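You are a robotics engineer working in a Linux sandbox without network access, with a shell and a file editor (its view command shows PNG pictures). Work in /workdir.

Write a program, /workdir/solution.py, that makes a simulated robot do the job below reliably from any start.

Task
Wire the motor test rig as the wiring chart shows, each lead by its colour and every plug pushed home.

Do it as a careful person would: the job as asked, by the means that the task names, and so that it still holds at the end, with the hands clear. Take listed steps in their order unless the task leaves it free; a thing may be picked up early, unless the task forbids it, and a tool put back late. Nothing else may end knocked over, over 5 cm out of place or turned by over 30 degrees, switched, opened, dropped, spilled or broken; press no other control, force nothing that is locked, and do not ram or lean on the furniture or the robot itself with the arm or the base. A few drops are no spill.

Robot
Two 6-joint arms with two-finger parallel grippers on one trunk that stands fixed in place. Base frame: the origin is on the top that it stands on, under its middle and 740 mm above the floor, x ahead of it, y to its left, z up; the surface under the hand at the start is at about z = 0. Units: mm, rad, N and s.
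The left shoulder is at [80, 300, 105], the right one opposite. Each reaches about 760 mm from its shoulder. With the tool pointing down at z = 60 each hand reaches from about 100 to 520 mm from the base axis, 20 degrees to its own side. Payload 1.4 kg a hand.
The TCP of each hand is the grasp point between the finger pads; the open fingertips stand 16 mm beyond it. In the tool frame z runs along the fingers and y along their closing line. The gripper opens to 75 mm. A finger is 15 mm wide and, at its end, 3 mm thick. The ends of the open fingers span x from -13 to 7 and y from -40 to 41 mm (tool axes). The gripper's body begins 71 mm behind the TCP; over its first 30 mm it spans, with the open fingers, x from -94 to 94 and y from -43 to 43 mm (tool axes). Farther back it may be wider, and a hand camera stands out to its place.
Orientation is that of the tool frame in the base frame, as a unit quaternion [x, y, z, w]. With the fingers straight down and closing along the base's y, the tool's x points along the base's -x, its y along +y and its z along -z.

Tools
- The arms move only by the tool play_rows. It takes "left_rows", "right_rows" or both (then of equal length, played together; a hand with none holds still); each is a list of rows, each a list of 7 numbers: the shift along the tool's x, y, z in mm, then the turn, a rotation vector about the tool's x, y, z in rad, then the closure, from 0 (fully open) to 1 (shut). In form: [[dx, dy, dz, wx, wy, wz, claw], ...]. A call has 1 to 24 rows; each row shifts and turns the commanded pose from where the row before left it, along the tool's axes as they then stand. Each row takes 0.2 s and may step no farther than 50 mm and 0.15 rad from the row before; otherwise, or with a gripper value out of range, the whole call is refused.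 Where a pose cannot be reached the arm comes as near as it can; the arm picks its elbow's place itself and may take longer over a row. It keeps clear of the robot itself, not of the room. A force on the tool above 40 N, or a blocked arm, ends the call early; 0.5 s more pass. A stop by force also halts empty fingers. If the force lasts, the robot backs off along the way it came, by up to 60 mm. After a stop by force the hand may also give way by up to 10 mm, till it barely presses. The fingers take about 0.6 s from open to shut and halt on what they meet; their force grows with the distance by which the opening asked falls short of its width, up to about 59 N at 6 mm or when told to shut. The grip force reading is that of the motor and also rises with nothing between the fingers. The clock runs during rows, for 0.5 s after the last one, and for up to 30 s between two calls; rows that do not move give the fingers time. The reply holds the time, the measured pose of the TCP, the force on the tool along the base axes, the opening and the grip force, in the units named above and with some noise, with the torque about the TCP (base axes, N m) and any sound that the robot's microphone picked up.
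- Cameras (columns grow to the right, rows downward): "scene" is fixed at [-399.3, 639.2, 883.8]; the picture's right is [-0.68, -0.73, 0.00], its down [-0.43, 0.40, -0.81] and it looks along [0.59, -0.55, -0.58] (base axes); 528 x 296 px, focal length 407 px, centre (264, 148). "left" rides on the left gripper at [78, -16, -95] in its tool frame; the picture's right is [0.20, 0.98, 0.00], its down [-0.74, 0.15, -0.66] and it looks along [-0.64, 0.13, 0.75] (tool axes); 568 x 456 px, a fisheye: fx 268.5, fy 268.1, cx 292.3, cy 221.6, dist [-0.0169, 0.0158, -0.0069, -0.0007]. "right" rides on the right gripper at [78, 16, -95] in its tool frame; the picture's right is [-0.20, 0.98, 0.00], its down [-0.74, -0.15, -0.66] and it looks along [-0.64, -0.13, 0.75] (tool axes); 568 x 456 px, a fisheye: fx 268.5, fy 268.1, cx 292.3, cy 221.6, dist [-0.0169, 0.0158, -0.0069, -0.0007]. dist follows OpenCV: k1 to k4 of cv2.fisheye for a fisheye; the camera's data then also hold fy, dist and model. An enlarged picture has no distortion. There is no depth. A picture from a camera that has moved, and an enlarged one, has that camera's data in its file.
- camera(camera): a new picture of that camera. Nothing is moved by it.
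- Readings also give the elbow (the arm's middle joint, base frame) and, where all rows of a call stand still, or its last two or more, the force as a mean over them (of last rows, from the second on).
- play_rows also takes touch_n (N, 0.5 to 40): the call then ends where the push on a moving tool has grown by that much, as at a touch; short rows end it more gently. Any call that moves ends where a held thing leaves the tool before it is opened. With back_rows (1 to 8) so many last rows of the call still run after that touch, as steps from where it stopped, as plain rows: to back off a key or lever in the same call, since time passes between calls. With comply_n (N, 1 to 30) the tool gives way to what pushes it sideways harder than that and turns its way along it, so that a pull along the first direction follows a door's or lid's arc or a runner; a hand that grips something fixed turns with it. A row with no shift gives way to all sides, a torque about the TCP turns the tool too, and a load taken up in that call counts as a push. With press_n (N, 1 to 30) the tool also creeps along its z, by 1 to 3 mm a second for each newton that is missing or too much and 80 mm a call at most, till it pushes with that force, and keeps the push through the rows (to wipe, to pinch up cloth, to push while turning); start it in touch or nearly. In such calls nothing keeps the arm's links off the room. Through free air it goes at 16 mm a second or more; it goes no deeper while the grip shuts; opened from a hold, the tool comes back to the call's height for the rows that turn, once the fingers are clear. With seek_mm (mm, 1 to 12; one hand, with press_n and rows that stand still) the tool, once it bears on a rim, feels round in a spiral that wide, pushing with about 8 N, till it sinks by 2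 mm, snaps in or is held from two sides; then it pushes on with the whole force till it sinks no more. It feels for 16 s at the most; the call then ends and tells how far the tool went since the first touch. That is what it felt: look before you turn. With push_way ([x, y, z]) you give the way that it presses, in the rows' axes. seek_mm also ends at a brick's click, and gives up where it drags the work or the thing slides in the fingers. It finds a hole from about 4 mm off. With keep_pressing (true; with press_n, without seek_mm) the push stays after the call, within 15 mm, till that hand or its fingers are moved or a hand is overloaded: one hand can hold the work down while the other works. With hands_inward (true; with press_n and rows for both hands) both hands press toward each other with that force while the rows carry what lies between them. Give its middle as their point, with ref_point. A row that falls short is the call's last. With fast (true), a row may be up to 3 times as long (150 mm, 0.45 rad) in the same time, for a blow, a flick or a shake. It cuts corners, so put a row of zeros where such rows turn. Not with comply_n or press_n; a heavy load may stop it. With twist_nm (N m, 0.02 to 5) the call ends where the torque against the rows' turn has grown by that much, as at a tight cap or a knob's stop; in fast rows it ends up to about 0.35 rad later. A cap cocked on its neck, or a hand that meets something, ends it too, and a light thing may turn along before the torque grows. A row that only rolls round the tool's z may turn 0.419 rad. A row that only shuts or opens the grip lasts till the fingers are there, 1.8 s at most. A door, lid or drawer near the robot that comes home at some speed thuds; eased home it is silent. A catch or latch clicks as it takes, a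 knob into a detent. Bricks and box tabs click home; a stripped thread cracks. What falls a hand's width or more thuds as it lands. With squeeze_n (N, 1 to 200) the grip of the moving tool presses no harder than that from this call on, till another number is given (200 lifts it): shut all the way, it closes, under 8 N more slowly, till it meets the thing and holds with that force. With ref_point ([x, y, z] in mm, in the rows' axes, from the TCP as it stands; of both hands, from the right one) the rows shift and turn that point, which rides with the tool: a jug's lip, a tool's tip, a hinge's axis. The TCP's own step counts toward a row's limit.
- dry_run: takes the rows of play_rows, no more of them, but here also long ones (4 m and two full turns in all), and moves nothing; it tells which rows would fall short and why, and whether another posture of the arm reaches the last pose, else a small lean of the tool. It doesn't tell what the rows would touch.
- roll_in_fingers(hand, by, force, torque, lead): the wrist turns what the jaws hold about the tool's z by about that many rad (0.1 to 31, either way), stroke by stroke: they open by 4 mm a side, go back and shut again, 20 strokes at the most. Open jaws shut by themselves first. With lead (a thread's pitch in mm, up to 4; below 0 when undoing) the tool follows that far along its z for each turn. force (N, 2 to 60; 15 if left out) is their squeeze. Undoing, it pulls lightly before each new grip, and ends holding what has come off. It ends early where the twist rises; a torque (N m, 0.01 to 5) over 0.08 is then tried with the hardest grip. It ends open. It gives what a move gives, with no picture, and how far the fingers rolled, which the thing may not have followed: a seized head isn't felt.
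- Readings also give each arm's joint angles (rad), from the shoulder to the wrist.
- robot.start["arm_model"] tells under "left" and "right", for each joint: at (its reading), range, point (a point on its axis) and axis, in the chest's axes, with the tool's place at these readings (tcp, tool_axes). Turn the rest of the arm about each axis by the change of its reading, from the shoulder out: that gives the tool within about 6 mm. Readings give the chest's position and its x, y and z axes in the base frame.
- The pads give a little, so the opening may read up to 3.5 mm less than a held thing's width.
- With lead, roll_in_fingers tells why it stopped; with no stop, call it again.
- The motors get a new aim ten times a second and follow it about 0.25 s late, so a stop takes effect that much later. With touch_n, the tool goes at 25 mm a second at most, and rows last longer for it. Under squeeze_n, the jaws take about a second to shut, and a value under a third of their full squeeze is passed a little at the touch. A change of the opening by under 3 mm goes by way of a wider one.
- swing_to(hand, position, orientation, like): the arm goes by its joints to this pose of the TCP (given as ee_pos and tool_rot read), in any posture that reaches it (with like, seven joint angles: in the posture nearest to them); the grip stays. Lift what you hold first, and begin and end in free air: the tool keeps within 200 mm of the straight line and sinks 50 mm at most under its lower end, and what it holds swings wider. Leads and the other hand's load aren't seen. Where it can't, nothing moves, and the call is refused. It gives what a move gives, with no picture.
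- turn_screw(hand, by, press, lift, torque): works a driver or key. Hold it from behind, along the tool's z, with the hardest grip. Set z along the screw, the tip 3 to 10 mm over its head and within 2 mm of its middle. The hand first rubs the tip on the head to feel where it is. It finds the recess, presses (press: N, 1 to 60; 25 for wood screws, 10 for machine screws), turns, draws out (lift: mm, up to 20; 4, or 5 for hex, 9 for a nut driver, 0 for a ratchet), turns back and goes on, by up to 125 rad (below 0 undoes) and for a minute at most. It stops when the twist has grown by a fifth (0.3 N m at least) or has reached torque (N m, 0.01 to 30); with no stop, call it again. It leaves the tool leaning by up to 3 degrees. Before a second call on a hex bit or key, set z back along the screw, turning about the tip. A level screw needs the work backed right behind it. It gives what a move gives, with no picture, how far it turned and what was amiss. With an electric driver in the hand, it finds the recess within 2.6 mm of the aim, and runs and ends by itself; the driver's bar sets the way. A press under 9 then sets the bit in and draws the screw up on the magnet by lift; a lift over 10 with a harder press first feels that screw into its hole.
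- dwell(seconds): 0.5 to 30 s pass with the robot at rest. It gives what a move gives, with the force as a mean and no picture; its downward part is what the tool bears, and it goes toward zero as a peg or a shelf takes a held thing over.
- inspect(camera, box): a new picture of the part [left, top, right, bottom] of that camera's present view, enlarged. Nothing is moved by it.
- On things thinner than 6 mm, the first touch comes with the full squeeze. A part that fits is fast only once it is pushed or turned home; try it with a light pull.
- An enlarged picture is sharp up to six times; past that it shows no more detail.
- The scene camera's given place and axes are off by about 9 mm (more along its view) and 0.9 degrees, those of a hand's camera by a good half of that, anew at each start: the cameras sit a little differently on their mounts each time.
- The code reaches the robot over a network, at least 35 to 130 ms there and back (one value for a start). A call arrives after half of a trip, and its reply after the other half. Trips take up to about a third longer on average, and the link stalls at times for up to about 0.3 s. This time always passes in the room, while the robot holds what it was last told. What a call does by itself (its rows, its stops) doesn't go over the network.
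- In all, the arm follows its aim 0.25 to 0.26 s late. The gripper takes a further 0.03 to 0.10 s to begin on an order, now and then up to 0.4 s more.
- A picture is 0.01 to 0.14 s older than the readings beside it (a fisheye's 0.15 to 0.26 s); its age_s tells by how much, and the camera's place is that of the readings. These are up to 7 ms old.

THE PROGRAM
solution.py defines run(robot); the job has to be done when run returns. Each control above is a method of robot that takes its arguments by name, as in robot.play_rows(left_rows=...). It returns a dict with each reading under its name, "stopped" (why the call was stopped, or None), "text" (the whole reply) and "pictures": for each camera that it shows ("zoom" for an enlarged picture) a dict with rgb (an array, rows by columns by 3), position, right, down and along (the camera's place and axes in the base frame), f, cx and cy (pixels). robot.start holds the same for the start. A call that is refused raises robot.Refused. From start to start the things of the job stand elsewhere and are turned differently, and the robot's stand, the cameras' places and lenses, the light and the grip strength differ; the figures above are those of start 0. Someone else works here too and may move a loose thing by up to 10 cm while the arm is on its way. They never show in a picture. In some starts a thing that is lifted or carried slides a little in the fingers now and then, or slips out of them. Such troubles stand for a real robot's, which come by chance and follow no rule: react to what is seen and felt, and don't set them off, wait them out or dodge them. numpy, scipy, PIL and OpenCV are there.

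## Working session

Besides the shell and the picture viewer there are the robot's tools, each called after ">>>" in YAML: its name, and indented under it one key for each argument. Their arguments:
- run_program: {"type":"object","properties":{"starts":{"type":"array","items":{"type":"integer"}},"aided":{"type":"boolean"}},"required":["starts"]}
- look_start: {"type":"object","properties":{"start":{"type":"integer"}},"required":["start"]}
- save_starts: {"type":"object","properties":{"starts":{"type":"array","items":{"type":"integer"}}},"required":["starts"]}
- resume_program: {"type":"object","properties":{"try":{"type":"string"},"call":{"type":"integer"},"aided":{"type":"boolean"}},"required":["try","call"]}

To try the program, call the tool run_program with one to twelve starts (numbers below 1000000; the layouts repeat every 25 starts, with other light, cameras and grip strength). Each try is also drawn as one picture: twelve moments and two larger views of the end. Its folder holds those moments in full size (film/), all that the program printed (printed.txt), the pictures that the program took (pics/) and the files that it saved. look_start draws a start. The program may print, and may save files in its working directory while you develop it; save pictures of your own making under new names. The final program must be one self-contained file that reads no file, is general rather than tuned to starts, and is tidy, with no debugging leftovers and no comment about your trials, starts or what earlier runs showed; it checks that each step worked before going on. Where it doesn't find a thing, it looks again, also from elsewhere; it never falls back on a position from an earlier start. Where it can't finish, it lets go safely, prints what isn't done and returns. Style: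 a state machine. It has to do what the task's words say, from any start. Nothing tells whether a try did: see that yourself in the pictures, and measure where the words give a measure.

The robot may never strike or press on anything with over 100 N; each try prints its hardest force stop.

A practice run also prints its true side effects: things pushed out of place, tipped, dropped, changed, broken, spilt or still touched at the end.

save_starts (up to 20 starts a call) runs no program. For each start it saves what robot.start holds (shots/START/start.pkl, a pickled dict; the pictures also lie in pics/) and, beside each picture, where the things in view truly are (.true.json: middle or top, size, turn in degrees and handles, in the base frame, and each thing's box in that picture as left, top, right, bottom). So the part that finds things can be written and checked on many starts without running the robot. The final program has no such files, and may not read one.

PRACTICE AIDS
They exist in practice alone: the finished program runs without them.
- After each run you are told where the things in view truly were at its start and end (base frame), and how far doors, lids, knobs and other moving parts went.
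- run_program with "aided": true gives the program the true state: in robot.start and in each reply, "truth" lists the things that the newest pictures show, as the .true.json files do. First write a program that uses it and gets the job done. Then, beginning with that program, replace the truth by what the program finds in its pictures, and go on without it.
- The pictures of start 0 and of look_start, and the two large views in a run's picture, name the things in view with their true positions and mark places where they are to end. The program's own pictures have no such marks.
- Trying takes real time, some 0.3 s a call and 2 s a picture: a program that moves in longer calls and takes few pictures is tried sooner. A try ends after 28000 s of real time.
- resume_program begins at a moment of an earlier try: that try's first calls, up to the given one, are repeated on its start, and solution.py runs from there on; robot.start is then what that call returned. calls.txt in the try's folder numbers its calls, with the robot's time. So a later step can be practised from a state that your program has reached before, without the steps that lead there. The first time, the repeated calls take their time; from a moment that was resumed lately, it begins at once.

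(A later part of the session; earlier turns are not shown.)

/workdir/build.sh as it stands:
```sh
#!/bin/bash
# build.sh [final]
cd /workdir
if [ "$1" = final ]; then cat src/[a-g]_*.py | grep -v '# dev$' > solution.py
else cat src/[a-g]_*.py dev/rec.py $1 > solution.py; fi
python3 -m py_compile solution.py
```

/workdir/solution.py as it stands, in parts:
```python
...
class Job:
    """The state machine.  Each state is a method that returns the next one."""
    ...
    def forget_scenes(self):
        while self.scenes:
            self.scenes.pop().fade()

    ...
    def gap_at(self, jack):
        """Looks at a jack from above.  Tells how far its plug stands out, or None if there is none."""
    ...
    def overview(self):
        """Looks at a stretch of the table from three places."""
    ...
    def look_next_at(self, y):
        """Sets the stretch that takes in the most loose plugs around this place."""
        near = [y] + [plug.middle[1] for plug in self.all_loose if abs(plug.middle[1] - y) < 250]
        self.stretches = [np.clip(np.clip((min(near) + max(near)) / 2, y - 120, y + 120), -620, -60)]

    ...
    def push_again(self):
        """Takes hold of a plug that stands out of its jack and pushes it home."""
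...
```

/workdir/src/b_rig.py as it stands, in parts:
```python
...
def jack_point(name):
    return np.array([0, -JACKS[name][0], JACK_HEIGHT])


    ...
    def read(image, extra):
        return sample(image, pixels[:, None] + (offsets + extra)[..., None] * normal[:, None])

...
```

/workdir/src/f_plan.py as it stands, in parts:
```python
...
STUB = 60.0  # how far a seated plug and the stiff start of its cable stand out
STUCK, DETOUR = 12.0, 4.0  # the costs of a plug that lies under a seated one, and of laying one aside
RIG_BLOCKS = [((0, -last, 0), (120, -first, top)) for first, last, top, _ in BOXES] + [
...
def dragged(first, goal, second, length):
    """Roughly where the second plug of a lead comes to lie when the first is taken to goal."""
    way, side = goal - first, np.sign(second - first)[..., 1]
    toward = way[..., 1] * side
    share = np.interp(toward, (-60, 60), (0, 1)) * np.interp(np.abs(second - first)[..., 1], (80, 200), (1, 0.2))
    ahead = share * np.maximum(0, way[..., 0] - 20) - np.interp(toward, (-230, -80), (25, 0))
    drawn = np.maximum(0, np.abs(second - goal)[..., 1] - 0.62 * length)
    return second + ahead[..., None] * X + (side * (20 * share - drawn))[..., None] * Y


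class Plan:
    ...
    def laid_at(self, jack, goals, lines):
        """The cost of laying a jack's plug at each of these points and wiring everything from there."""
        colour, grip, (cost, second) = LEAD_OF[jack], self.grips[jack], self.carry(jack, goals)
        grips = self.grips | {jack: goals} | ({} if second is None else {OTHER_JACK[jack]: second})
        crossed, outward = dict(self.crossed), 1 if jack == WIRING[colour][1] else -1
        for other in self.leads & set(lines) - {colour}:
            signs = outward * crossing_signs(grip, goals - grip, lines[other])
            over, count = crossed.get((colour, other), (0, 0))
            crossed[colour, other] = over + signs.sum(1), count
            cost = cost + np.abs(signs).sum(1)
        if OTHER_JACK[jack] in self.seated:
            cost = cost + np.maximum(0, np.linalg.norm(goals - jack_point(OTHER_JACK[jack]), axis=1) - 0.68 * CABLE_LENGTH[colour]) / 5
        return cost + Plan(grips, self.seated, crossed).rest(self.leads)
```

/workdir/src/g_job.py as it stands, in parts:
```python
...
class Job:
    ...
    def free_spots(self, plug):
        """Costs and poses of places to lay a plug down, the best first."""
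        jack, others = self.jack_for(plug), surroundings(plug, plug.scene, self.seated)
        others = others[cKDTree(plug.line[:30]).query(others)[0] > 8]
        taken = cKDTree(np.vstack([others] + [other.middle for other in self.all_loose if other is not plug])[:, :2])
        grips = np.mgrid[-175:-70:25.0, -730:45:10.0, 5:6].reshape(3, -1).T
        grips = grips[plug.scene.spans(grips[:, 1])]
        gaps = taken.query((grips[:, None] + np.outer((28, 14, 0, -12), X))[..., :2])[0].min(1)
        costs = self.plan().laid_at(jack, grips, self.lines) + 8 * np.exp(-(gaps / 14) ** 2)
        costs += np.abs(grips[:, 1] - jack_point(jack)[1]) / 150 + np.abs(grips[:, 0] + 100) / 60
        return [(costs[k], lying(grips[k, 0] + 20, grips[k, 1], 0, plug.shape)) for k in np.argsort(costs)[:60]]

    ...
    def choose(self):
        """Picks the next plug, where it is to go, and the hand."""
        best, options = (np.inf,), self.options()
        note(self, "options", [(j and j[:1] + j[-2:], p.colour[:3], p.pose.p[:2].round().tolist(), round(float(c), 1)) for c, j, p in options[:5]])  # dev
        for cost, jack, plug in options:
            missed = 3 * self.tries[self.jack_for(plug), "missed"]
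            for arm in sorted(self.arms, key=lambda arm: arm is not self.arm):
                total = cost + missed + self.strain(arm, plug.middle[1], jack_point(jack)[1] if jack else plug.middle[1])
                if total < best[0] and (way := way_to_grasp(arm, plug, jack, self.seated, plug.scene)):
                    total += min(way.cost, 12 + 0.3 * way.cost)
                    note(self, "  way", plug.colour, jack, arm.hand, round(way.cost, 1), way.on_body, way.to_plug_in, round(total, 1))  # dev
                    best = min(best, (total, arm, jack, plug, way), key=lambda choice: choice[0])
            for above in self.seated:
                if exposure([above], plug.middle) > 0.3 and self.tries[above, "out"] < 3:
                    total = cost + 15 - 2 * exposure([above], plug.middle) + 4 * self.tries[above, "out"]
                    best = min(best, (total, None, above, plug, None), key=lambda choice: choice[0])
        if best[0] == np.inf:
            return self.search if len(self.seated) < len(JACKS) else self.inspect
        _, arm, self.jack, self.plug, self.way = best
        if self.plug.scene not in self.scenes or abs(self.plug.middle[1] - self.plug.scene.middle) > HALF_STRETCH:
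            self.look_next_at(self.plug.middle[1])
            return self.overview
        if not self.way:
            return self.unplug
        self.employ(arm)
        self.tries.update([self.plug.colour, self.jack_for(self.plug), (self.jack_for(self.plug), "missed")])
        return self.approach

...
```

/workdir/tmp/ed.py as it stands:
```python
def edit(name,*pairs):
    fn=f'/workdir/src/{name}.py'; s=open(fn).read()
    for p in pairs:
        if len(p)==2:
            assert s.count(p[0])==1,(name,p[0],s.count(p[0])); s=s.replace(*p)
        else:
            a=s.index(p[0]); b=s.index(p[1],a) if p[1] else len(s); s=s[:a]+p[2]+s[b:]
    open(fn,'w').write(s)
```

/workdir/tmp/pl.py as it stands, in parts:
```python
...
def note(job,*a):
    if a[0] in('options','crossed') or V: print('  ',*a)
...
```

```bash
cd /workdir; cat > /tmp/e.py <<'EOF'
exec(open('/workdir/tmp/ed.py').read())
edit('f_plan',("STUCK, DETOUR = 12.0, 4.0","STUCK, DETOUR = 12.0, 5.5"),
("            cost = cost + np.abs(signs).sum(1)\n","            cost = cost + 1.5 * np.abs(signs).sum(1)\n"))
edit('g_job',("costs += np.abs(grips[:, 1] - jack_point(jack)[1]) / 150","costs += np.abs(grips[:, 1] - jack_point(jack)[1]) / 100"))
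EOF
python3 /tmp/e.py; python3 tmp/pl.py 0:0 1:0 2:0 3:0 4:0 5:0 6:0 7:0 8:0 9:0 10:0 11:0 0:420 9:445 9:548 3:300 2>&1 | cut -c1-260
```

```text
0:0
   crossed {'red/bla': [0, 4], 'ora/blu': [1, 1], 'blu/ora': [1, 1], 'yel/gre': [0, 4]}
   red(-19,-111) red(-38,-168) bla(-98,37) bla(-92,-25) ora(-105,-209) ora(-90,-266) yel(-78,-603) yel(-77,-656) blu(-75,-352) blu(-86,-410) gre(-100,-476) gre(-70,-523)
   options [(None, 'ora', [-90.0, -266.0], 33.3), ('c A', 'yel', [-78.0, -603.0], 34.9), ('m 3', 'blu', [-86.0, -410.0], 35.1), ('c -', 'bla', [-92.0, -25.0], 36.3), (None, 'blu', [-86.0, -410.0], 38.4)]
  => approach orange None [ -90. -266.    6.] (np.float64(0.1), np.True_, False) [-130. -360.] 0.5s
   order ['c - 5.8', 'm 3 22.8', 'c A 2.2', 'm 2 0.4', 's + 1.4', 'tUT 2.1']
1:0
   crossed {'yel/gre': [1, 3], 'gre/yel': [1, 1]}
   red(-57,-83) red(-59,-146) bla(-85,17) bla(-92,-43) ora(-21,-245) ora(-53,-295) yel(-13,-551) yel(-13,-611) blu(-96,-358) blu(-76,-415) gre(-85,-478) gre(-86,-526)
   options [('m 3', 'blu', [-76.0, -415.0], 20.6), ('tUT', 'ora', [-21.0, -245.0], 21.7), ('c -', 'bla', [-92.0, -43.0], 21.9), (None, 'red', [-59.0, -146.0], 22.3), (None, 'ora', [-53.0, -295.0], 22.4)]
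  => approach red None [ -59. -146.    6.] (np.float64(0.0), np.True_, False) [ -55. -160.] 2.1s
   order ['c - 2.8', 'm 3 0.8', 'c A 6.8', 's + 1.4', 'm 2 0.4', 'tUT 8.3']
2:0
   crossed {'ora/blu': [1, 1], 'blu/ora': [1, 3]}
   red(-34,-144) red(-40,-204) bla(-86,30) bla(-94,-29) ora(-97,-241) ora(-94,-295) yel(-50,-591) yel(-37,-647) blu(-17,-365) blu(-28,-424) gre(-70,-473) gre(-82,-532)
   options [(None, 'yel', [-37.0, -647.0], 38.1), (None, 'ora', [-94.0, -295.0], 38.7), (None, 'blu', [-28.0, -424.0], 39.3), (None, 'blu', [-17.0, -365.0], 40.5), ('m 3', 'blu', [-28.0, -424.0], 40.7)]
  => approach orange None [ -94. -295.    6.] (np.float64(0.0), np.True_, False) [-105. -370.] 0.7s
   order ['c - 3.8', 'c + 1.3', 'm 3 22.3', 'c A 9.2', 'm 2 0.4', 'tUT 3.7']
3:0
   crossed {'blu/gre': [-1, 1], 'gre/blu': [-1, 1]}
   red(-85,-107) red(-82,-167) bla(-17,-47) bla(-12,-107) ora(-92,-242) ora(-104,-301) yel(-124,-568) yel(-133,-628) blu(-17,-239) blu(-23,-298) gre(-57,-373) gre(-55,-433)
   options [('c A', 'yel', [-124.0, -568.0], 21.1), ('m 2', 'gre', [-55.0, -433.0], 21.6), (None, 'gre', [-55.0, -433.0], 22.7), (None, 'yel', [-124.0, -568.0], 24.3), (None, 'blu', [-23.0, -298.0], 25.0)]
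  => approach yellow controller A [-124. -568.    7.] (np.float64(0.0), np.True_, True)  0.5s
   order ['c A 0.8', 'm 2 7.5', 'c B 8.6', 'c + 1.4', 's - 0.3', 'tUT 2.4']
4:0
   crossed {}
   red(-117,-115) red(-120,-175) bla(-21,24) bla(-46,-30) ora(-46,-230) ora(-51,-290) yel(-73,-580) yel(-77,-640) blu(-27,-340) blu(-46,-397) gre(-101,-460) gre(-137,-509)
   options [('m 3', 'blu', [-46.0, -397.0], 14.1), ('tUT', 'ora', [-46.0, -230.0], 14.7), ('m 2', 'gre', [-137.0, -509.0], 16.9), (None, 'gre', [-137.0, -509.0], 18.4), ('c C', 'gre', [-101.0, -460.0], 18.5)]
  => approach blue motor 3 [ -46. -397.    6.] (np.float64(0.0), np.True_, True)  0.6s
   order ['m 3 2.6', 'c A 3.2', 'm 2 0.9', 'tUT 1.8', 'c - 3.8', 'c + 1.4']
5:0
   crossed {}
   red(-89,-137) red(-110,-194) bla(-112,-27) bla(-148,-75) ora(-56,-249) ora(-85,-301) yel(-83,-595) yel(-79,-655) blu(-53,-335) blu(-46,-395) gre(-65,-488) gre(-54,-547)
   options [('m 2', 'gre', [-54.0, -547.0], 20.6), ('c C', 'gre', [-65.0, -488.0], 20.7), ('m 3', 'blu', [-46.0, -395.0], 21.0), ('tUT', 'ora', [-56.0, -249.0], 21.6), (None, 'gre', [-54.0, -547.0], 21.6)]
  => approach green motor 2 [ -54. -547.    6.] (np.float64(0.0), np.True_, True)  0.5s
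   order ['c C 5.3', 'tUT 0.4', 'c - 1.2', 'c + 2.7', 'm 3 6.5', 'c A 4.4']
6:0
   crossed {}
   red(-29,-131) red(-43,-190) bla(-79,-6) bla(-91,-65) ora(-77,-237) ora(-45,-288) yel(-23,-553) yel(-34,-612) blu(-30,-338) blu(-14,-395) gre(-42,-454) gre(-42,-514)
   options [('m 3', 'blu', [-14.0, -395.0], 13.2), ('c +', 'red', [-43.0, -190.0], 13.9), (None, 'red', [-29.0, -131.0], 14.1), (None, 'ora', [-77.0, -237.0], 14.2), ('s +', 'red', [-29.0, -131.0], 14.2)]
  => approach orange None [ -77. -237.    6.] (np.float64(0.1), np.True_, False) [ -55. -230.] 0.6s
   order ['c + 1.3', 'tUT 7.7', 'c - 1.5', 'm 3 0.9', 'c A 0.7', 'm 2 0.5']
7:0
   crossed {'ora/blu': [-1, 1], 'yel/gre': [1, 3], 'gre/yel': [1, 1]}
   red(-109,-105) red(-77,-156) bla(-50,-4) bla(-31,-60) ora(-97,-241) ora(-90,-301) yel(-81,-575) yel(-105,-627) blu(-17,-316) blu(-42,-370) gre(-17,-449) gre(-20,-510)
   options [('m 2', 'gre', [-20.0, -510.0], 10.8), ('tUT', 'ora', [-97.0, -241.0], 11.2), ('c C', 'gre', [-17.0, -449.0], 11.3), ('c +', 'red', [-77.0, -156.0], 12.2), ('s +', 'red', [-109.0, -105.0], 12.5)]
  => approach green motor 2 [ -20. -510.    6.] (np.float64(0.2), np.True_, True)  0.5s
   order ['m 2 1.9', 'tUT 1.5', 'c - 0.8', 'c + 1.6', 'm 3 3.3', 'c A 1.5']
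8:0
   crossed {'gre/blu': [0, 4]}
   red(-88,-98) red(-114,-152) bla(-56,8) bla(-67,-51) ora(-52,-226) ora(-52,-286) yel(-52,-560) yel(-31,-616) blu(-34,-326) blu(-24,-386) gre(-120,-441) gre(-141,-499)
   options [('m 3', 'blu', [-24.0, -386.0], 19.0), ('tUT', 'ora', [-52.0, -226.0], 19.5), ('m 2', 'gre', [-141.0, -499.0], 21.4), (None, 'yel', [-31.0, -616.0], 21.6), (None, 'blu', [-24.0, -386.0], 22.0)]
  => approach blue motor 3 [ -24. -386.    6.] (np.float64(1.0), np.True_, True)  0.7s
   order ['m 3 5.6', 'c A 7.1', 'm 2 1.1', 'tUT 1.5', 'c - 2.0', 's + 1.4']
9:0
   crossed {}
   red(-61,-90) red(-46,-148) bla(-58,15) bla(-57,-45) ora(-69,-241) ora(-61,-300) yel(-54,-548) yel(-54,-608) blu(-38,-354) blu(-38,-414) gre(-92,-452) gre(-84,-511)
   options [('m 3', 'blu', [-38.0, -414.0], 11.9), ('tUT', 'ora', [-69.0, -241.0], 12.5), (None, 'red', [-46.0, -148.0], 14.2), (None, 'red', [-61.0, -90.0], 14.5), (None, 'ora', [-61.0, -300.0], 16.0)]
  => approach blue motor 3 [ -38. -414.    6.] (np.float64(0.0), np.True_, True)  0.6s
   order ['m 3 0.8', 'c A 0.7', 'm 2 0.4', 'tUT 1.5', 'c - 2.1', 's + 5.6']
10:0
   crossed {}
   red(-35,-94) red(-27,-153) bla(-109,-22) bla(-123,-81) ora(-59,-225) ora(-64,-285) yel(-27,-612) yel(-25,-668) blu(-93,-331) blu(-94,-392) gre(-57,-439) gre(-72,-497)
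   options [('c A', 'yel', [-27.0, -612.0], 20.1), ('tUT', 'ora', [-59.0, -225.0], 20.3), ('c -', 'bla', [-123.0, -81.0], 21.9), (None, 'red', [-27.0, -153.0], 22.1), ('c +', 'red', [-27.0, -153.0], 22.2)]
  => approach red None [ -27. -153.    6.] (np.float64(0.0), np.True_, False) [ -80. -170.] 0.7s
   order ['c A 5.8', 'm 2 0.5', 'tUT 1.4', 'c - 1.0', 's + 5.5', 'm 3 5.3']
11:0
   crossed {}
   red(-148,-116) red(-115,-167) bla(-20,-32) bla(-10,-93) ora(-27,-239) ora(-38,-299) yel(-109,-564) yel(-86,-619) blu(-81,-351) blu(-92,-410) gre(-34,-467) gre(-47,-526)
   options [('m 3', 'blu', [-92.0, -410.0], 8.4), ('tUT', 'ora', [-27.0, -239.0], 8.9), ('c A', 'yel', [-109.0, -564.0], 13.2), ('m 2', 'gre', [-47.0, -526.0], 13.3), ('c C', 'gre', [-34.0, -467.0], 13.3)]
  => approach blue motor 3 [ -92. -410.    6.] (np.float64(0.0), np.True_, True)  0.5s
   order ['m 3 1.3', 'c A 1.7', 'm 2 0.4', 'tUT 1.5', 'c + 0.6', 'c - 2.3']
0:420
   crossed {}
   ora(-105,-209) ora(-127,-368) blu(-11,-410)
   options [('m 3', 'blu', [-11.0, -410.0], 1.6), (None, 'blu', [-11.0, -410.0], 10.5), ('tUT', 'ora', [-105.0, -209.0], 17.3), (None, 'ora', [-127.0, -368.0], 20.5), (None, 'ora', [-105.0, -209.0], 25.7)]
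  => unplug blue controller B [ -11. -410.    6.] None  2.5s
   order ['m 3 12.8', 'tUT 3.4']
9:445
   crossed {}
   
   options []
Traceback (most recent call last):
  File "/workdir/tmp/pl.py", line 22, in <module>
    s=J.choose().__name__; print('  =>',s,J.plug.colour,J.jack,J.plug.pose.p.round(),J.way and (round(J.way.cost,1),J.way.on_body,J.way.to_plug_in),J.free_spots(J.plug)[0][1].p[:2] if not J.jack else '',f'{time.time()-t:.1f}s')
                                          ^^^^^^^^^^^^^
AttributeError: 'NoneType' object has no attribute 'colour'
```

```bash
cd /workdir; V=1 python3 tmp/pl.py 1:0 6:0 10:0 0:420 2>&1 | grep -v seen | cut -c1-260
```

```text
1:0
   crossed {'yel/gre': [1, 3], 'gre/yel': [1, 1]}
   red(-57,-83) red(-59,-146) bla(-85,17) bla(-92,-43) ora(-21,-245) ora(-53,-295) yel(-13,-551) yel(-13,-611) blu(-96,-358) blu(-76,-415) gre(-85,-478) gre(-86,-526)
   options [('m 3', 'blu', [-76.0, -415.0], 20.6), ('tUT', 'ora', [-21.0, -245.0], 21.7), ('c -', 'bla', [-92.0, -43.0], 21.9), (None, 'red', [-59.0, -146.0], 22.3), (None, 'ora', [-53.0, -295.0], 22.4)]
     way blue motor 3 right 14.0 False False 34.6
     way orange tester OUT right 19.4 False False 39.8
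     way orange tester OUT left 19.4 False False 42.2
     way black controller - right 0.0 True True 23.8
     way red None right 0.0 True False 22.3
  => approach red None [ -59. -146.    6.] (np.float64(0.0), np.True_, False) [ -55. -160.] 2.1s
   order ['c - 2.8', 'm 3 0.8', 'c A 6.8', 's + 1.4', 'm 2 0.4', 'tUT 8.3']
6:0
   crossed {}
   red(-29,-131) red(-43,-190) bla(-79,-6) bla(-91,-65) ora(-77,-237) ora(-45,-288) yel(-23,-553) yel(-34,-612) blu(-30,-338) blu(-14,-395) gre(-42,-454) gre(-42,-514)
   options [('m 3', 'blu', [-14.0, -395.0], 13.2), ('c +', 'red', [-43.0, -190.0], 13.9), (None, 'red', [-29.0, -131.0], 14.1), (None, 'ora', [-77.0, -237.0], 14.2), ('s +', 'red', [-29.0, -131.0], 14.2)]
     way blue motor 3 right 4.2 True True 17.3
     way red controller + right 0.1 True True 15.0
     way orange None right 0.1 True False 14.2
  => approach orange None [ -77. -237.    6.] (np.float64(0.1), np.True_, False) [ -55. -230.] 0.6s
   order ['c + 1.3', 'tUT 7.7', 'c - 1.5', 'm 3 0.9', 'c A 0.7', 'm 2 0.5']
10:0
   crossed {}
   red(-35,-94) red(-27,-153) bla(-109,-22) bla(-123,-81) ora(-59,-225) ora(-64,-285) yel(-27,-612) yel(-25,-668) blu(-93,-331) blu(-94,-392) gre(-57,-439) gre(-72,-497)
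   options [('c A', 'yel', [-27.0, -612.0], 20.1), ('tUT', 'ora', [-59.0, -225.0], 20.3), ('c -', 'bla', [-123.0, -81.0], 21.9), (None, 'red', [-27.0, -153.0], 22.1), ('c +', 'red', [-27.0, -153.0], 22.2)]
     way yellow controller A right 7.2 True True 27.4
     way orange tester OUT right 1.7 True True 22.2
     way red None right 0.0 True False 22.1
  => approach red None [ -27. -153.    6.] (np.float64(0.0), np.True_, False) [ -80. -170.] 0.6s
   order ['c A 5.8', 'm 2 0.5', 'tUT 1.4', 'c - 1.0', 's + 5.5', 'm 3 5.3']
0:420
   crossed {}
   ora(-105,-209) ora(-127,-368) blu(-11,-410)
   options [('m 3', 'blu', [-11.0, -410.0], 1.6), (None, 'blu', [-11.0, -410.0], 10.5), ('tUT', 'ora', [-105.0, -209.0], 17.3), (None, 'ora', [-127.0, -368.0], 20.5), (None, 'ora', [-105.0, -209.0], 25.7)]
     way blue motor 3 right 14.7 False False 16.3
     way blue None right 9.7 False False 20.2
  => unplug blue controller B [ -11. -410.    6.] None  2.2s
   order ['m 3 12.8', 'tUT 3.4']
```

```bash
cd /workdir; cat > /tmp/e.py <<'EOF'
exec(open('/workdir/tmp/ed.py').read())
edit('f_plan',("(side * (20 * share - drawn))[..., None] * Y","(side * (share * np.clip(toward / 3, 0, 20) - drawn))[..., None] * Y"))
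edit('g_job',("total = cost + 15 - 2 * exposure","total = cost + 18 - 2 * exposure"))
EOF
python3 /tmp/e.py; python3 tmp/pl.py 0:0 1:0 2:0 3:0 4:0 5:0 6:0 7:0 8:0 9:0 10:0 11:0 0:420 3:300 2>&1 | grep -v '^   [a-z]\{3\}(' | cut -c1-260
cat > dev/hook_unplug.py <<'EOF'

# ---- development only: try push_again and unplug on the first plugs
_release = Job.release
def release(self):
    nxt = _release(self)
    if self.jack in self.seated:
        self.gap = self.gap_at(self.jack)
        note(self, "HOOK push_again", self.gap)
        self.push_again()
        note(self, "HOOK gap", self.gap_at(self.jack))
        self.look_next_at(jack_point(self.jack)[1]); self.forget_scenes(); self.overview()
        self.tries["hook"] += 1
        return self.unplug if self.tries["hook"] < 3 else None
    return nxt
Job.release = release
EOF
./build.sh dev/hook_unplug.py; tail -20 solution.py
```

```text
0:0
   crossed {'red/bla': [0, 4], 'ora/blu': [1, 1], 'blu/ora': [1, 1], 'yel/gre': [0, 4]}
   options [(None, 'ora', [-90.0, -266.0], 33.3), ('c A', 'yel', [-78.0, -603.0], 34.9), ('m 3', 'blu', [-86.0, -410.0], 35.1), ('c -', 'bla', [-92.0, -25.0], 36.3), (None, 'blu', [-86.0, -410.0], 38.4)]
  => approach orange None [ -90. -266.    6.] (np.float64(0.1), np.True_, False) [-130. -360.] 0.5s
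   order ['c - 5.8', 'm 3 22.8', 'c A 2.2', 'm 2 0.4', 's + 1.4', 'tUT 2.1']
1:0
   crossed {'yel/gre': [1, 3], 'gre/yel': [1, 1]}
   options [('m 3', 'blu', [-76.0, -415.0], 20.6), ('tUT', 'ora', [-21.0, -245.0], 21.7), ('c -', 'bla', [-92.0, -43.0], 21.9), (None, 'ora', [-53.0, -295.0], 22.4), (None, 'red', [-59.0, -146.0], 23.3)]
  => approach red None [ -59. -146.    6.] (np.float64(0.0), np.True_, False) [ -55. -160.] 2.1s
   order ['c - 2.8', 'm 3 0.8', 'c A 6.8', 's + 1.4', 'm 2 0.4', 'tUT 8.3']
2:0
   crossed {'ora/blu': [1, 1], 'blu/ora': [1, 3]}
   options [(None, 'yel', [-37.0, -647.0], 38.0), (None, 'ora', [-94.0, -295.0], 38.6), (None, 'blu', [-28.0, -424.0], 39.2), (None, 'blu', [-17.0, -365.0], 40.3), ('m 3', 'blu', [-28.0, -424.0], 40.6)]
  => approach orange None [ -94. -295.    6.] (np.float64(0.0), np.True_, False) [-105. -370.] 0.6s
   order ['c - 3.8', 'c + 1.3', 'm 3 22.3', 'c A 9.2', 'c C 0.3', 'tUT 3.7']
3:0
   crossed {'blu/gre': [-1, 1], 'gre/blu': [-1, 1]}
   options [('c A', 'yel', [-124.0, -568.0], 21.1), ('m 2', 'gre', [-55.0, -433.0], 21.6), (None, 'gre', [-55.0, -433.0], 22.7), (None, 'yel', [-124.0, -568.0], 24.3), (None, 'blu', [-23.0, -298.0], 25.0)]
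  => approach yellow controller A [-124. -568.    7.] (np.float64(0.0), np.True_, True)  0.5s
   order ['c A 0.8', 'm 2 7.5', 'c B 8.6', 'c + 1.4', 's - 0.3', 'tUT 2.4']
4:0
   crossed {}
   options [('m 3', 'blu', [-46.0, -397.0], 14.1), ('tUT', 'ora', [-46.0, -230.0], 14.7), ('m 2', 'gre', [-137.0, -509.0], 16.9), (None, 'gre', [-137.0, -509.0], 17.9), ('c C', 'gre', [-101.0, -460.0], 18.5)]
  => approach blue motor 3 [ -46. -397.    6.] (np.float64(0.0), np.True_, True)  0.5s
   order ['m 3 2.6', 'c A 3.2', 'm 2 0.9', 'tUT 1.8', 'c - 3.8', 'c + 1.4']
5:0
   crossed {}
   options [('m 2', 'gre', [-54.0, -547.0], 20.6), ('c C', 'gre', [-65.0, -488.0], 20.7), ('m 3', 'blu', [-46.0, -395.0], 20.7), ('tUT', 'ora', [-56.0, -249.0], 21.3), (None, 'gre', [-54.0, -547.0], 21.6)]
  => approach green motor 2 [ -54. -547.    6.] (np.float64(0.0), np.True_, True)  0.5s
   order ['m 3 6.5', 'c A 2.1', 'tUT 0.4', 'c - 1.2', 'c + 2.7', 'c C 7.3']
6:0
   crossed {}
   options [('m 3', 'blu', [-14.0, -395.0], 13.2), ('c +', 'red', [-43.0, -190.0], 13.9), (None, 'red', [-29.0, -131.0], 14.1), ('s +', 'red', [-29.0, -131.0], 14.2), ('tUT', 'ora', [-77.0, -237.0], 14.7)]
  => approach orange None [ -77. -237.    6.] (np.float64(0.1), np.True_, False) [ -80. -150.] 0.6s
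   order ['c + 1.3', 'tUT 7.7', 'c - 1.5', 'm 3 0.9', 'c A 0.7', 'm 2 0.5']
7:0
   crossed {'ora/blu': [-1, 1], 'yel/gre': [1, 3], 'gre/yel': [1, 1]}
   options [('m 2', 'gre', [-20.0, -510.0], 10.8), ('tUT', 'ora', [-97.0, -241.0], 11.2), ('c C', 'gre', [-17.0, -449.0], 11.3), ('c +', 'red', [-77.0, -156.0], 12.2), ('s +', 'red', [-109.0, -105.0], 12.5)]
  => approach green motor 2 [ -20. -510.    6.] (np.float64(0.2), np.True_, True)  0.5s
   order ['m 2 1.9', 'tUT 1.5', 'c - 0.8', 'c + 1.6', 'm 3 3.3', 'c A 1.5']
8:0
   crossed {'gre/blu': [0, 4]}
   options [('m 3', 'blu', [-24.0, -386.0], 19.0), ('tUT', 'ora', [-52.0, -226.0], 19.5), ('m 2', 'gre', [-141.0, -499.0], 21.4), (None, 'yel', [-31.0, -616.0], 21.6), (None, 'gre', [-141.0, -499.0], 22.0)]
  => approach blue motor 3 [ -24. -386.    6.] (np.float64(1.0), np.True_, True)  0.5s
   order ['m 3 5.6', 'c A 7.1', 'm 2 1.1', 'tUT 1.5', 'c - 2.0', 's + 1.4']
9:0
   crossed {}
   options [('m 3', 'blu', [-38.0, -414.0], 11.9), ('tUT', 'ora', [-69.0, -241.0], 12.5), (None, 'red', [-46.0, -148.0], 14.2), ('m 2', 'gre', [-84.0, -511.0], 17.7), (None, 'yel', [-54.0, -608.0], 17.9)]
  => approach blue motor 3 [ -38. -414.    6.] (np.float64(0.0), np.True_, True)  0.5s
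   order ['m 3 0.8', 'c A 0.7', 'm 2 0.4', 'tUT 1.5', 'c - 2.1', 's + 5.6']
10:0
   crossed {}
   options [('c A', 'yel', [-27.0, -612.0], 20.1), ('tUT', 'ora', [-59.0, -225.0], 20.3), ('c -', 'bla', [-123.0, -81.0], 21.9), ('c +', 'red', [-27.0, -153.0], 22.2), ('s +', 'red', [-35.0, -94.0], 22.4)]
  => approach orange tester OUT [ -59. -225.    6.] (np.float64(1.7), np.True_, True)  0.5s
   order ['c A 5.8', 'm 2 0.5', 'tUT 1.4', 'c - 1.0', 's + 5.5', 'm 3 5.3']
11:0
   crossed {}
   options [('m 3', 'blu', [-92.0, -410.0], 8.2), ('tUT', 'ora', [-27.0, -239.0], 8.8), ('c A', 'yel', [-109.0, -564.0], 13.0), ('m 2', 'gre', [-47.0, -526.0], 13.3), ('c C', 'gre', [-34.0, -467.0], 13.3)]
  => approach blue motor 3 [ -92. -410.    6.] (np.float64(0.0), np.True_, True)  0.5s
   order ['m 3 1.3', 'c A 1.7', 'c C 0.2', 'tUT 1.5', 'c + 0.6', 'c - 2.3']
0:420
   crossed {}
   options [('m 3', 'blu', [-11.0, -410.0], 1.6), (None, 'blu', [-11.0, -410.0], 10.5), ('tUT', 'ora', [-105.0, -209.0], 17.3), (None, 'ora', [-127.0, -368.0], 20.5), (None, 'ora', [-105.0, -209.0], 25.6)]
  => approach blue motor 3 [ -11. -410.    6.] (np.float64(14.7), np.False_, False)  2.2s
   order ['m 3 12.8', 'tUT 3.4']
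3:300
   crossed {'bla/ora': [-1, 1], 'ora/blu': [1, 1]}
   options [('cIN', 'ora', [-104.0, -302.0], 9.1), (None, 'blu', [-17.0, -239.0], 17.4), (None, 'blu', [-23.0, -299.0], 19.5), (None, 'ora', [-104.0, -302.0], 19.8), ('c -', 'bla', [-52.0, -176.0], 20.4)]
  => approach orange controller IN [-104. -302.    6.] (np.float64(0.0), np.True_, True)  0.1s
   order ['cIN 1.0', 'm 3 9.5', 'c - 0.5']
        with open('looks.pkl', 'ab') as f:
            _pickle.dump((len(self.robot.calls), self.hand, v.camera.p, v.camera.R, tool.p, tool.R, self.table, v.fitting, self.width, self.model.state.copy()), f)
    return vs
Arm.look = _logged_look
_notes = open('notes.txt', 'a')

# ---- development only: try push_again and unplug on the first plugs
_release = Job.release
def release(self):
    nxt = _release(self)
    if self.jack in self.seated:
        self.gap = self.gap_at(self.jack)
        note(self, "HOOK push_again", self.gap)
        self.push_again()
        note(self, "HOOK gap", self.gap_at(self.jack))
        self.look_next_at(jack_point(self.jack)[1]); self.forget_scenes(); self.overview()
        self.tries["hook"] += 1
        return self.unplug if self.tries["hook"] < 3 else None
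    return nxt
Job.release = release
```

>>> run_program:
  starts: [4,11,7]
  aided: true

```text
start 4: the program ran to its end; ended at 378 s after 286 calls; force stops 0; side effects: none; picture: runs/016_start4/film.png
truly, at the start (base frame, mm): red lead middle [195.0, 58.0, 3.0]; red plug middle [318.0, 80.0, 6.0], turned -94.0 degrees; red plug middle [314.0, 20.0, 6.0], turned -94.0 degrees; black lead middle [288.0, 238.0, 3.0]; black plug middle [413.0, 223.0, 6.0], turned -114.0 degrees; black plug middle [389.0, 168.0, 6.0], turned -114.0 degrees; orange lead middle [298.0, -56.0, 3.0]; orange plug middle [386.0, -33.0, 6.0], turned -95.0 degrees; orange plug middle [381.0, -93.0, 6.0], turned -95.0 degrees; yellow lead middle [248.0, -407.0, 3.0]; yellow plug middle [360.0, -384.0, 6.0], turned -94.0 degrees; yellow plug middle [357.0, -444.0, 6.0], turned -94.0 degrees; blue lead middle [288.0, -132.0, 3.0]; blue plug middle [408.0, -141.0, 6.0], turned -109.0 degrees; blue plug middle [388.0, -198.0, 6.0], turned -109.0 degrees; green lead middle [231.0, -221.0, 3.0]
truly, at the end (base frame, mm): red lead middle [195.0, 58.0, 3.0]; red plug middle [318.0, 80.0, 6.0], turned -94.0 degrees; red plug middle [314.0, 20.0, 6.0], turned -94.0 degrees; black lead middle [288.0, 238.0, 3.0]; black plug middle [413.0, 223.0, 6.0], turned -114.0 degrees; black plug middle [389.0, 168.0, 6.0], turned -114.0 degrees; orange lead middle [298.0, -56.0, 3.0]; orange plug middle [386.0, -33.0, 6.0], turned -95.0 degrees; orange plug middle [381.0, -93.0, 6.0], turned -95.0 degrees; yellow lead middle [248.0, -407.0, 3.0]; yellow plug middle [360.0, -384.0, 6.0], turned -94.0 degrees; yellow plug middle [357.0, -444.0, 6.0], turned -94.0 degrees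; blue lead middle [301.0, -304.0, 16.0]; blue plug middle [434.0, -217.0, 46.0], turned -90.0 degrees; blue plug middle [340.0, -466.0, 7.0], turned -139.0 degrees; green lead middle [231.0, -221.0, 3.0]
Not done: the red lead is not in supply +.
Not done: the red lead is not in controller +.
Not done: the black lead is not in supply -.
Not done: the black lead is not in controller -.
Not done: the orange lead is not in tester OUT.
Not done: the orange lead is not in controller IN.
Not done: the yellow lead is not in controller A.
Not done: the yellow lead is not in motor 1.
Not done: the blue plug in controller B was not seen to be home.
Not done: the blue lead is not in motor 3.
Not done: the green lead is not in controller C.
Not done: the green lead is not in motor 2.

start 11: the program ran to its end; ended at 360 s after 271 calls; force stops 0; side effects: none; picture: runs/016_start11/film.png
truly, at the start (base frame, mm): red lead middle [202.0, 82.0, 3.0]; red plug middle [288.0, 172.0, 6.0], turned -57.0 degrees; red plug middle [320.0, 122.0, 6.0], turned -57.0 degrees; black lead middle [297.0, 216.0, 3.0]; black plug middle [412.0, 259.0, 6.0], turned -80.0 degrees; black plug middle [422.0, 200.0, 6.0], turned -80.0 degrees; orange lead middle [315.0, 45.0, 3.0]; orange plug middle [405.0, 59.0, 6.0], turned -100.0 degrees; orange plug middle [394.0, 0.0, 6.0], turned -100.0 degrees; yellow lead middle [237.0, -344.0, 3.0]; yellow plug middle [327.0, -273.0, 6.0], turned -67.0 degrees; yellow plug middle [350.0, -328.0, 6.0], turned -67.0 degrees; blue lead middle [233.0, -63.0, 3.0]; blue plug middle [353.0, -54.0, 6.0], turned -101.0 degrees; blue plug middle [341.0, -113.0, 6.0], turned -101.0 degrees; green lead middle [290.0, -177.0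, 3.0]
truly, at the end (base frame, mm): red lead middle [202.0, 82.0, 3.0]; red plug middle [288.0, 172.0, 6.0], turned -57.0 degrees; red plug middle [320.0, 122.0, 6.0], turned -57.0 degrees; black lead middle [297.0, 216.0, 3.0]; black plug middle [412.0, 259.0, 6.0], turned -80.0 degrees; black plug middle [422.0, 200.0, 6.0], turned -80.0 degrees; orange lead middle [315.0, 45.0, 3.0]; orange plug middle [405.0, 59.0, 6.0], turned -100.0 degrees; orange plug middle [394.0, 0.0, 6.0], turned -100.0 degrees; yellow lead middle [237.0, -344.0, 3.0]; yellow plug middle [327.0, -273.0, 6.0], turned -67.0 degrees; yellow plug middle [350.0, -328.0, 6.0], turned -67.0 degrees; blue lead middle [297.0, -279.0, 15.0]; blue plug middle [333.0, -121.0, 6.0], turned -33.0 degrees; blue plug middle [434.0, -355.0, 46.0], turned -90.0 degrees; green lead middle [290.0, -177.0, 3.0]
Not done: the red lead is not in supply +.
Not done: the red lead is not in controller +.
Not done: the black lead is not in supply -.
Not done: the black lead is not in controller -.
Not done: the orange lead is not in tester OUT.
Not done: the orange lead is not in controller IN.
Not done: the yellow lead is not in controller A.
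Not done: the yellow lead is not in motor 1.
Not done: the blue lead is not in controller B.
Not done: the blue plug in motor 3 was not seen to be home.
Not done: the green lead is not in controller C.
Not done: the green lead is not in motor 2.

start 7: the program ran to its end; ended at 372 s after 270 calls; force stops 0; side effects: none; picture: runs/016_start7/film.png
truly, at the start (base frame, mm): red lead middle [241.0, -57.0, 3.0]; red plug middle [326.0, 34.0, 6.0], turned -57.0 degrees; red plug middle [358.0, -17.0, 6.0], turned -57.0 degrees; black lead middle [279.0, 71.0, 3.0]; black plug middle [383.0, 139.0, 6.0], turned -71.0 degrees; black plug middle [403.0, 82.0, 6.0], turned -71.0 degrees; orange lead middle [253.0, -128.0, 6.0]; orange plug middle [335.0, -96.0, 6.0], turned -90.0 degrees; orange plug middle [343.0, -155.0, 6.0], turned -89.0 degrees; yellow lead middle [248.0, -395.0, 5.0]; yellow plug middle [355.0, -423.0, 6.0], turned -122.0 degrees; yellow plug middle [331.0, -477.0, 6.0], turned -119.0 degrees; blue lead middle [297.0, -153.0, 3.0]; blue plug middle [417.0, -167.0, 6.0], turned -111.0 degrees; blue plug middle [392.0, -222.0, 6.0], turned -105.0 degrees; green lead middle [309.0, -335.0, 4.0]
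truly, at the end (base frame, mm): red lead middle [241.0, -57.0, 3.0]; red plug middle [326.0, 34.0, 6.0], turned -57.0 degrees; red plug middle [358.0, -17.0, 6.0], turned -57.0 degrees; black lead middle [279.0, 71.0, 3.0]; black plug middle [383.0, 139.0, 6.0], turned -71.0 degrees; black plug middle [403.0, 82.0, 6.0], turned -71.0 degrees; orange lead middle [253.0, -128.0, 6.0]; orange plug middle [335.0, -96.0, 6.0], turned -90.0 degrees; orange plug middle [343.0, -155.0, 6.0], turned -89.0 degrees; yellow lead middle [250.0, -394.0, 4.0]; yellow plug middle [357.0, -426.0, 6.0], turned -123.0 degrees; yellow plug middle [331.0, -477.0, 6.0], turned -119.0 degrees; blue lead middle [297.0, -153.0, 3.0]; blue plug middle [417.0, -167.0, 6.0], turned -111.0 degrees; blue plug middle [392.0, -222.0, 6.0], turned -105.0 degrees; green lead middle [308.0, -371.0, 15.0]
Not done: the red lead is not in supply +.
Not done: the red lead is not in controller +.
Not done: the black lead is not in supply -.
Not done: the black lead is not in controller -.
Not done: the orange lead is not in tester OUT.
Not done: the orange lead is not in controller IN.
Not done: the yellow lead is not in controller A.
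Not done: the yellow lead is not in motor 1.
Not done: the blue lead is not in controller B.
Not done: the blue lead is not in motor 3.
Not done: the green plug in controller C was not seen to be home.
Not done: the green lead is not in motor 2.
```

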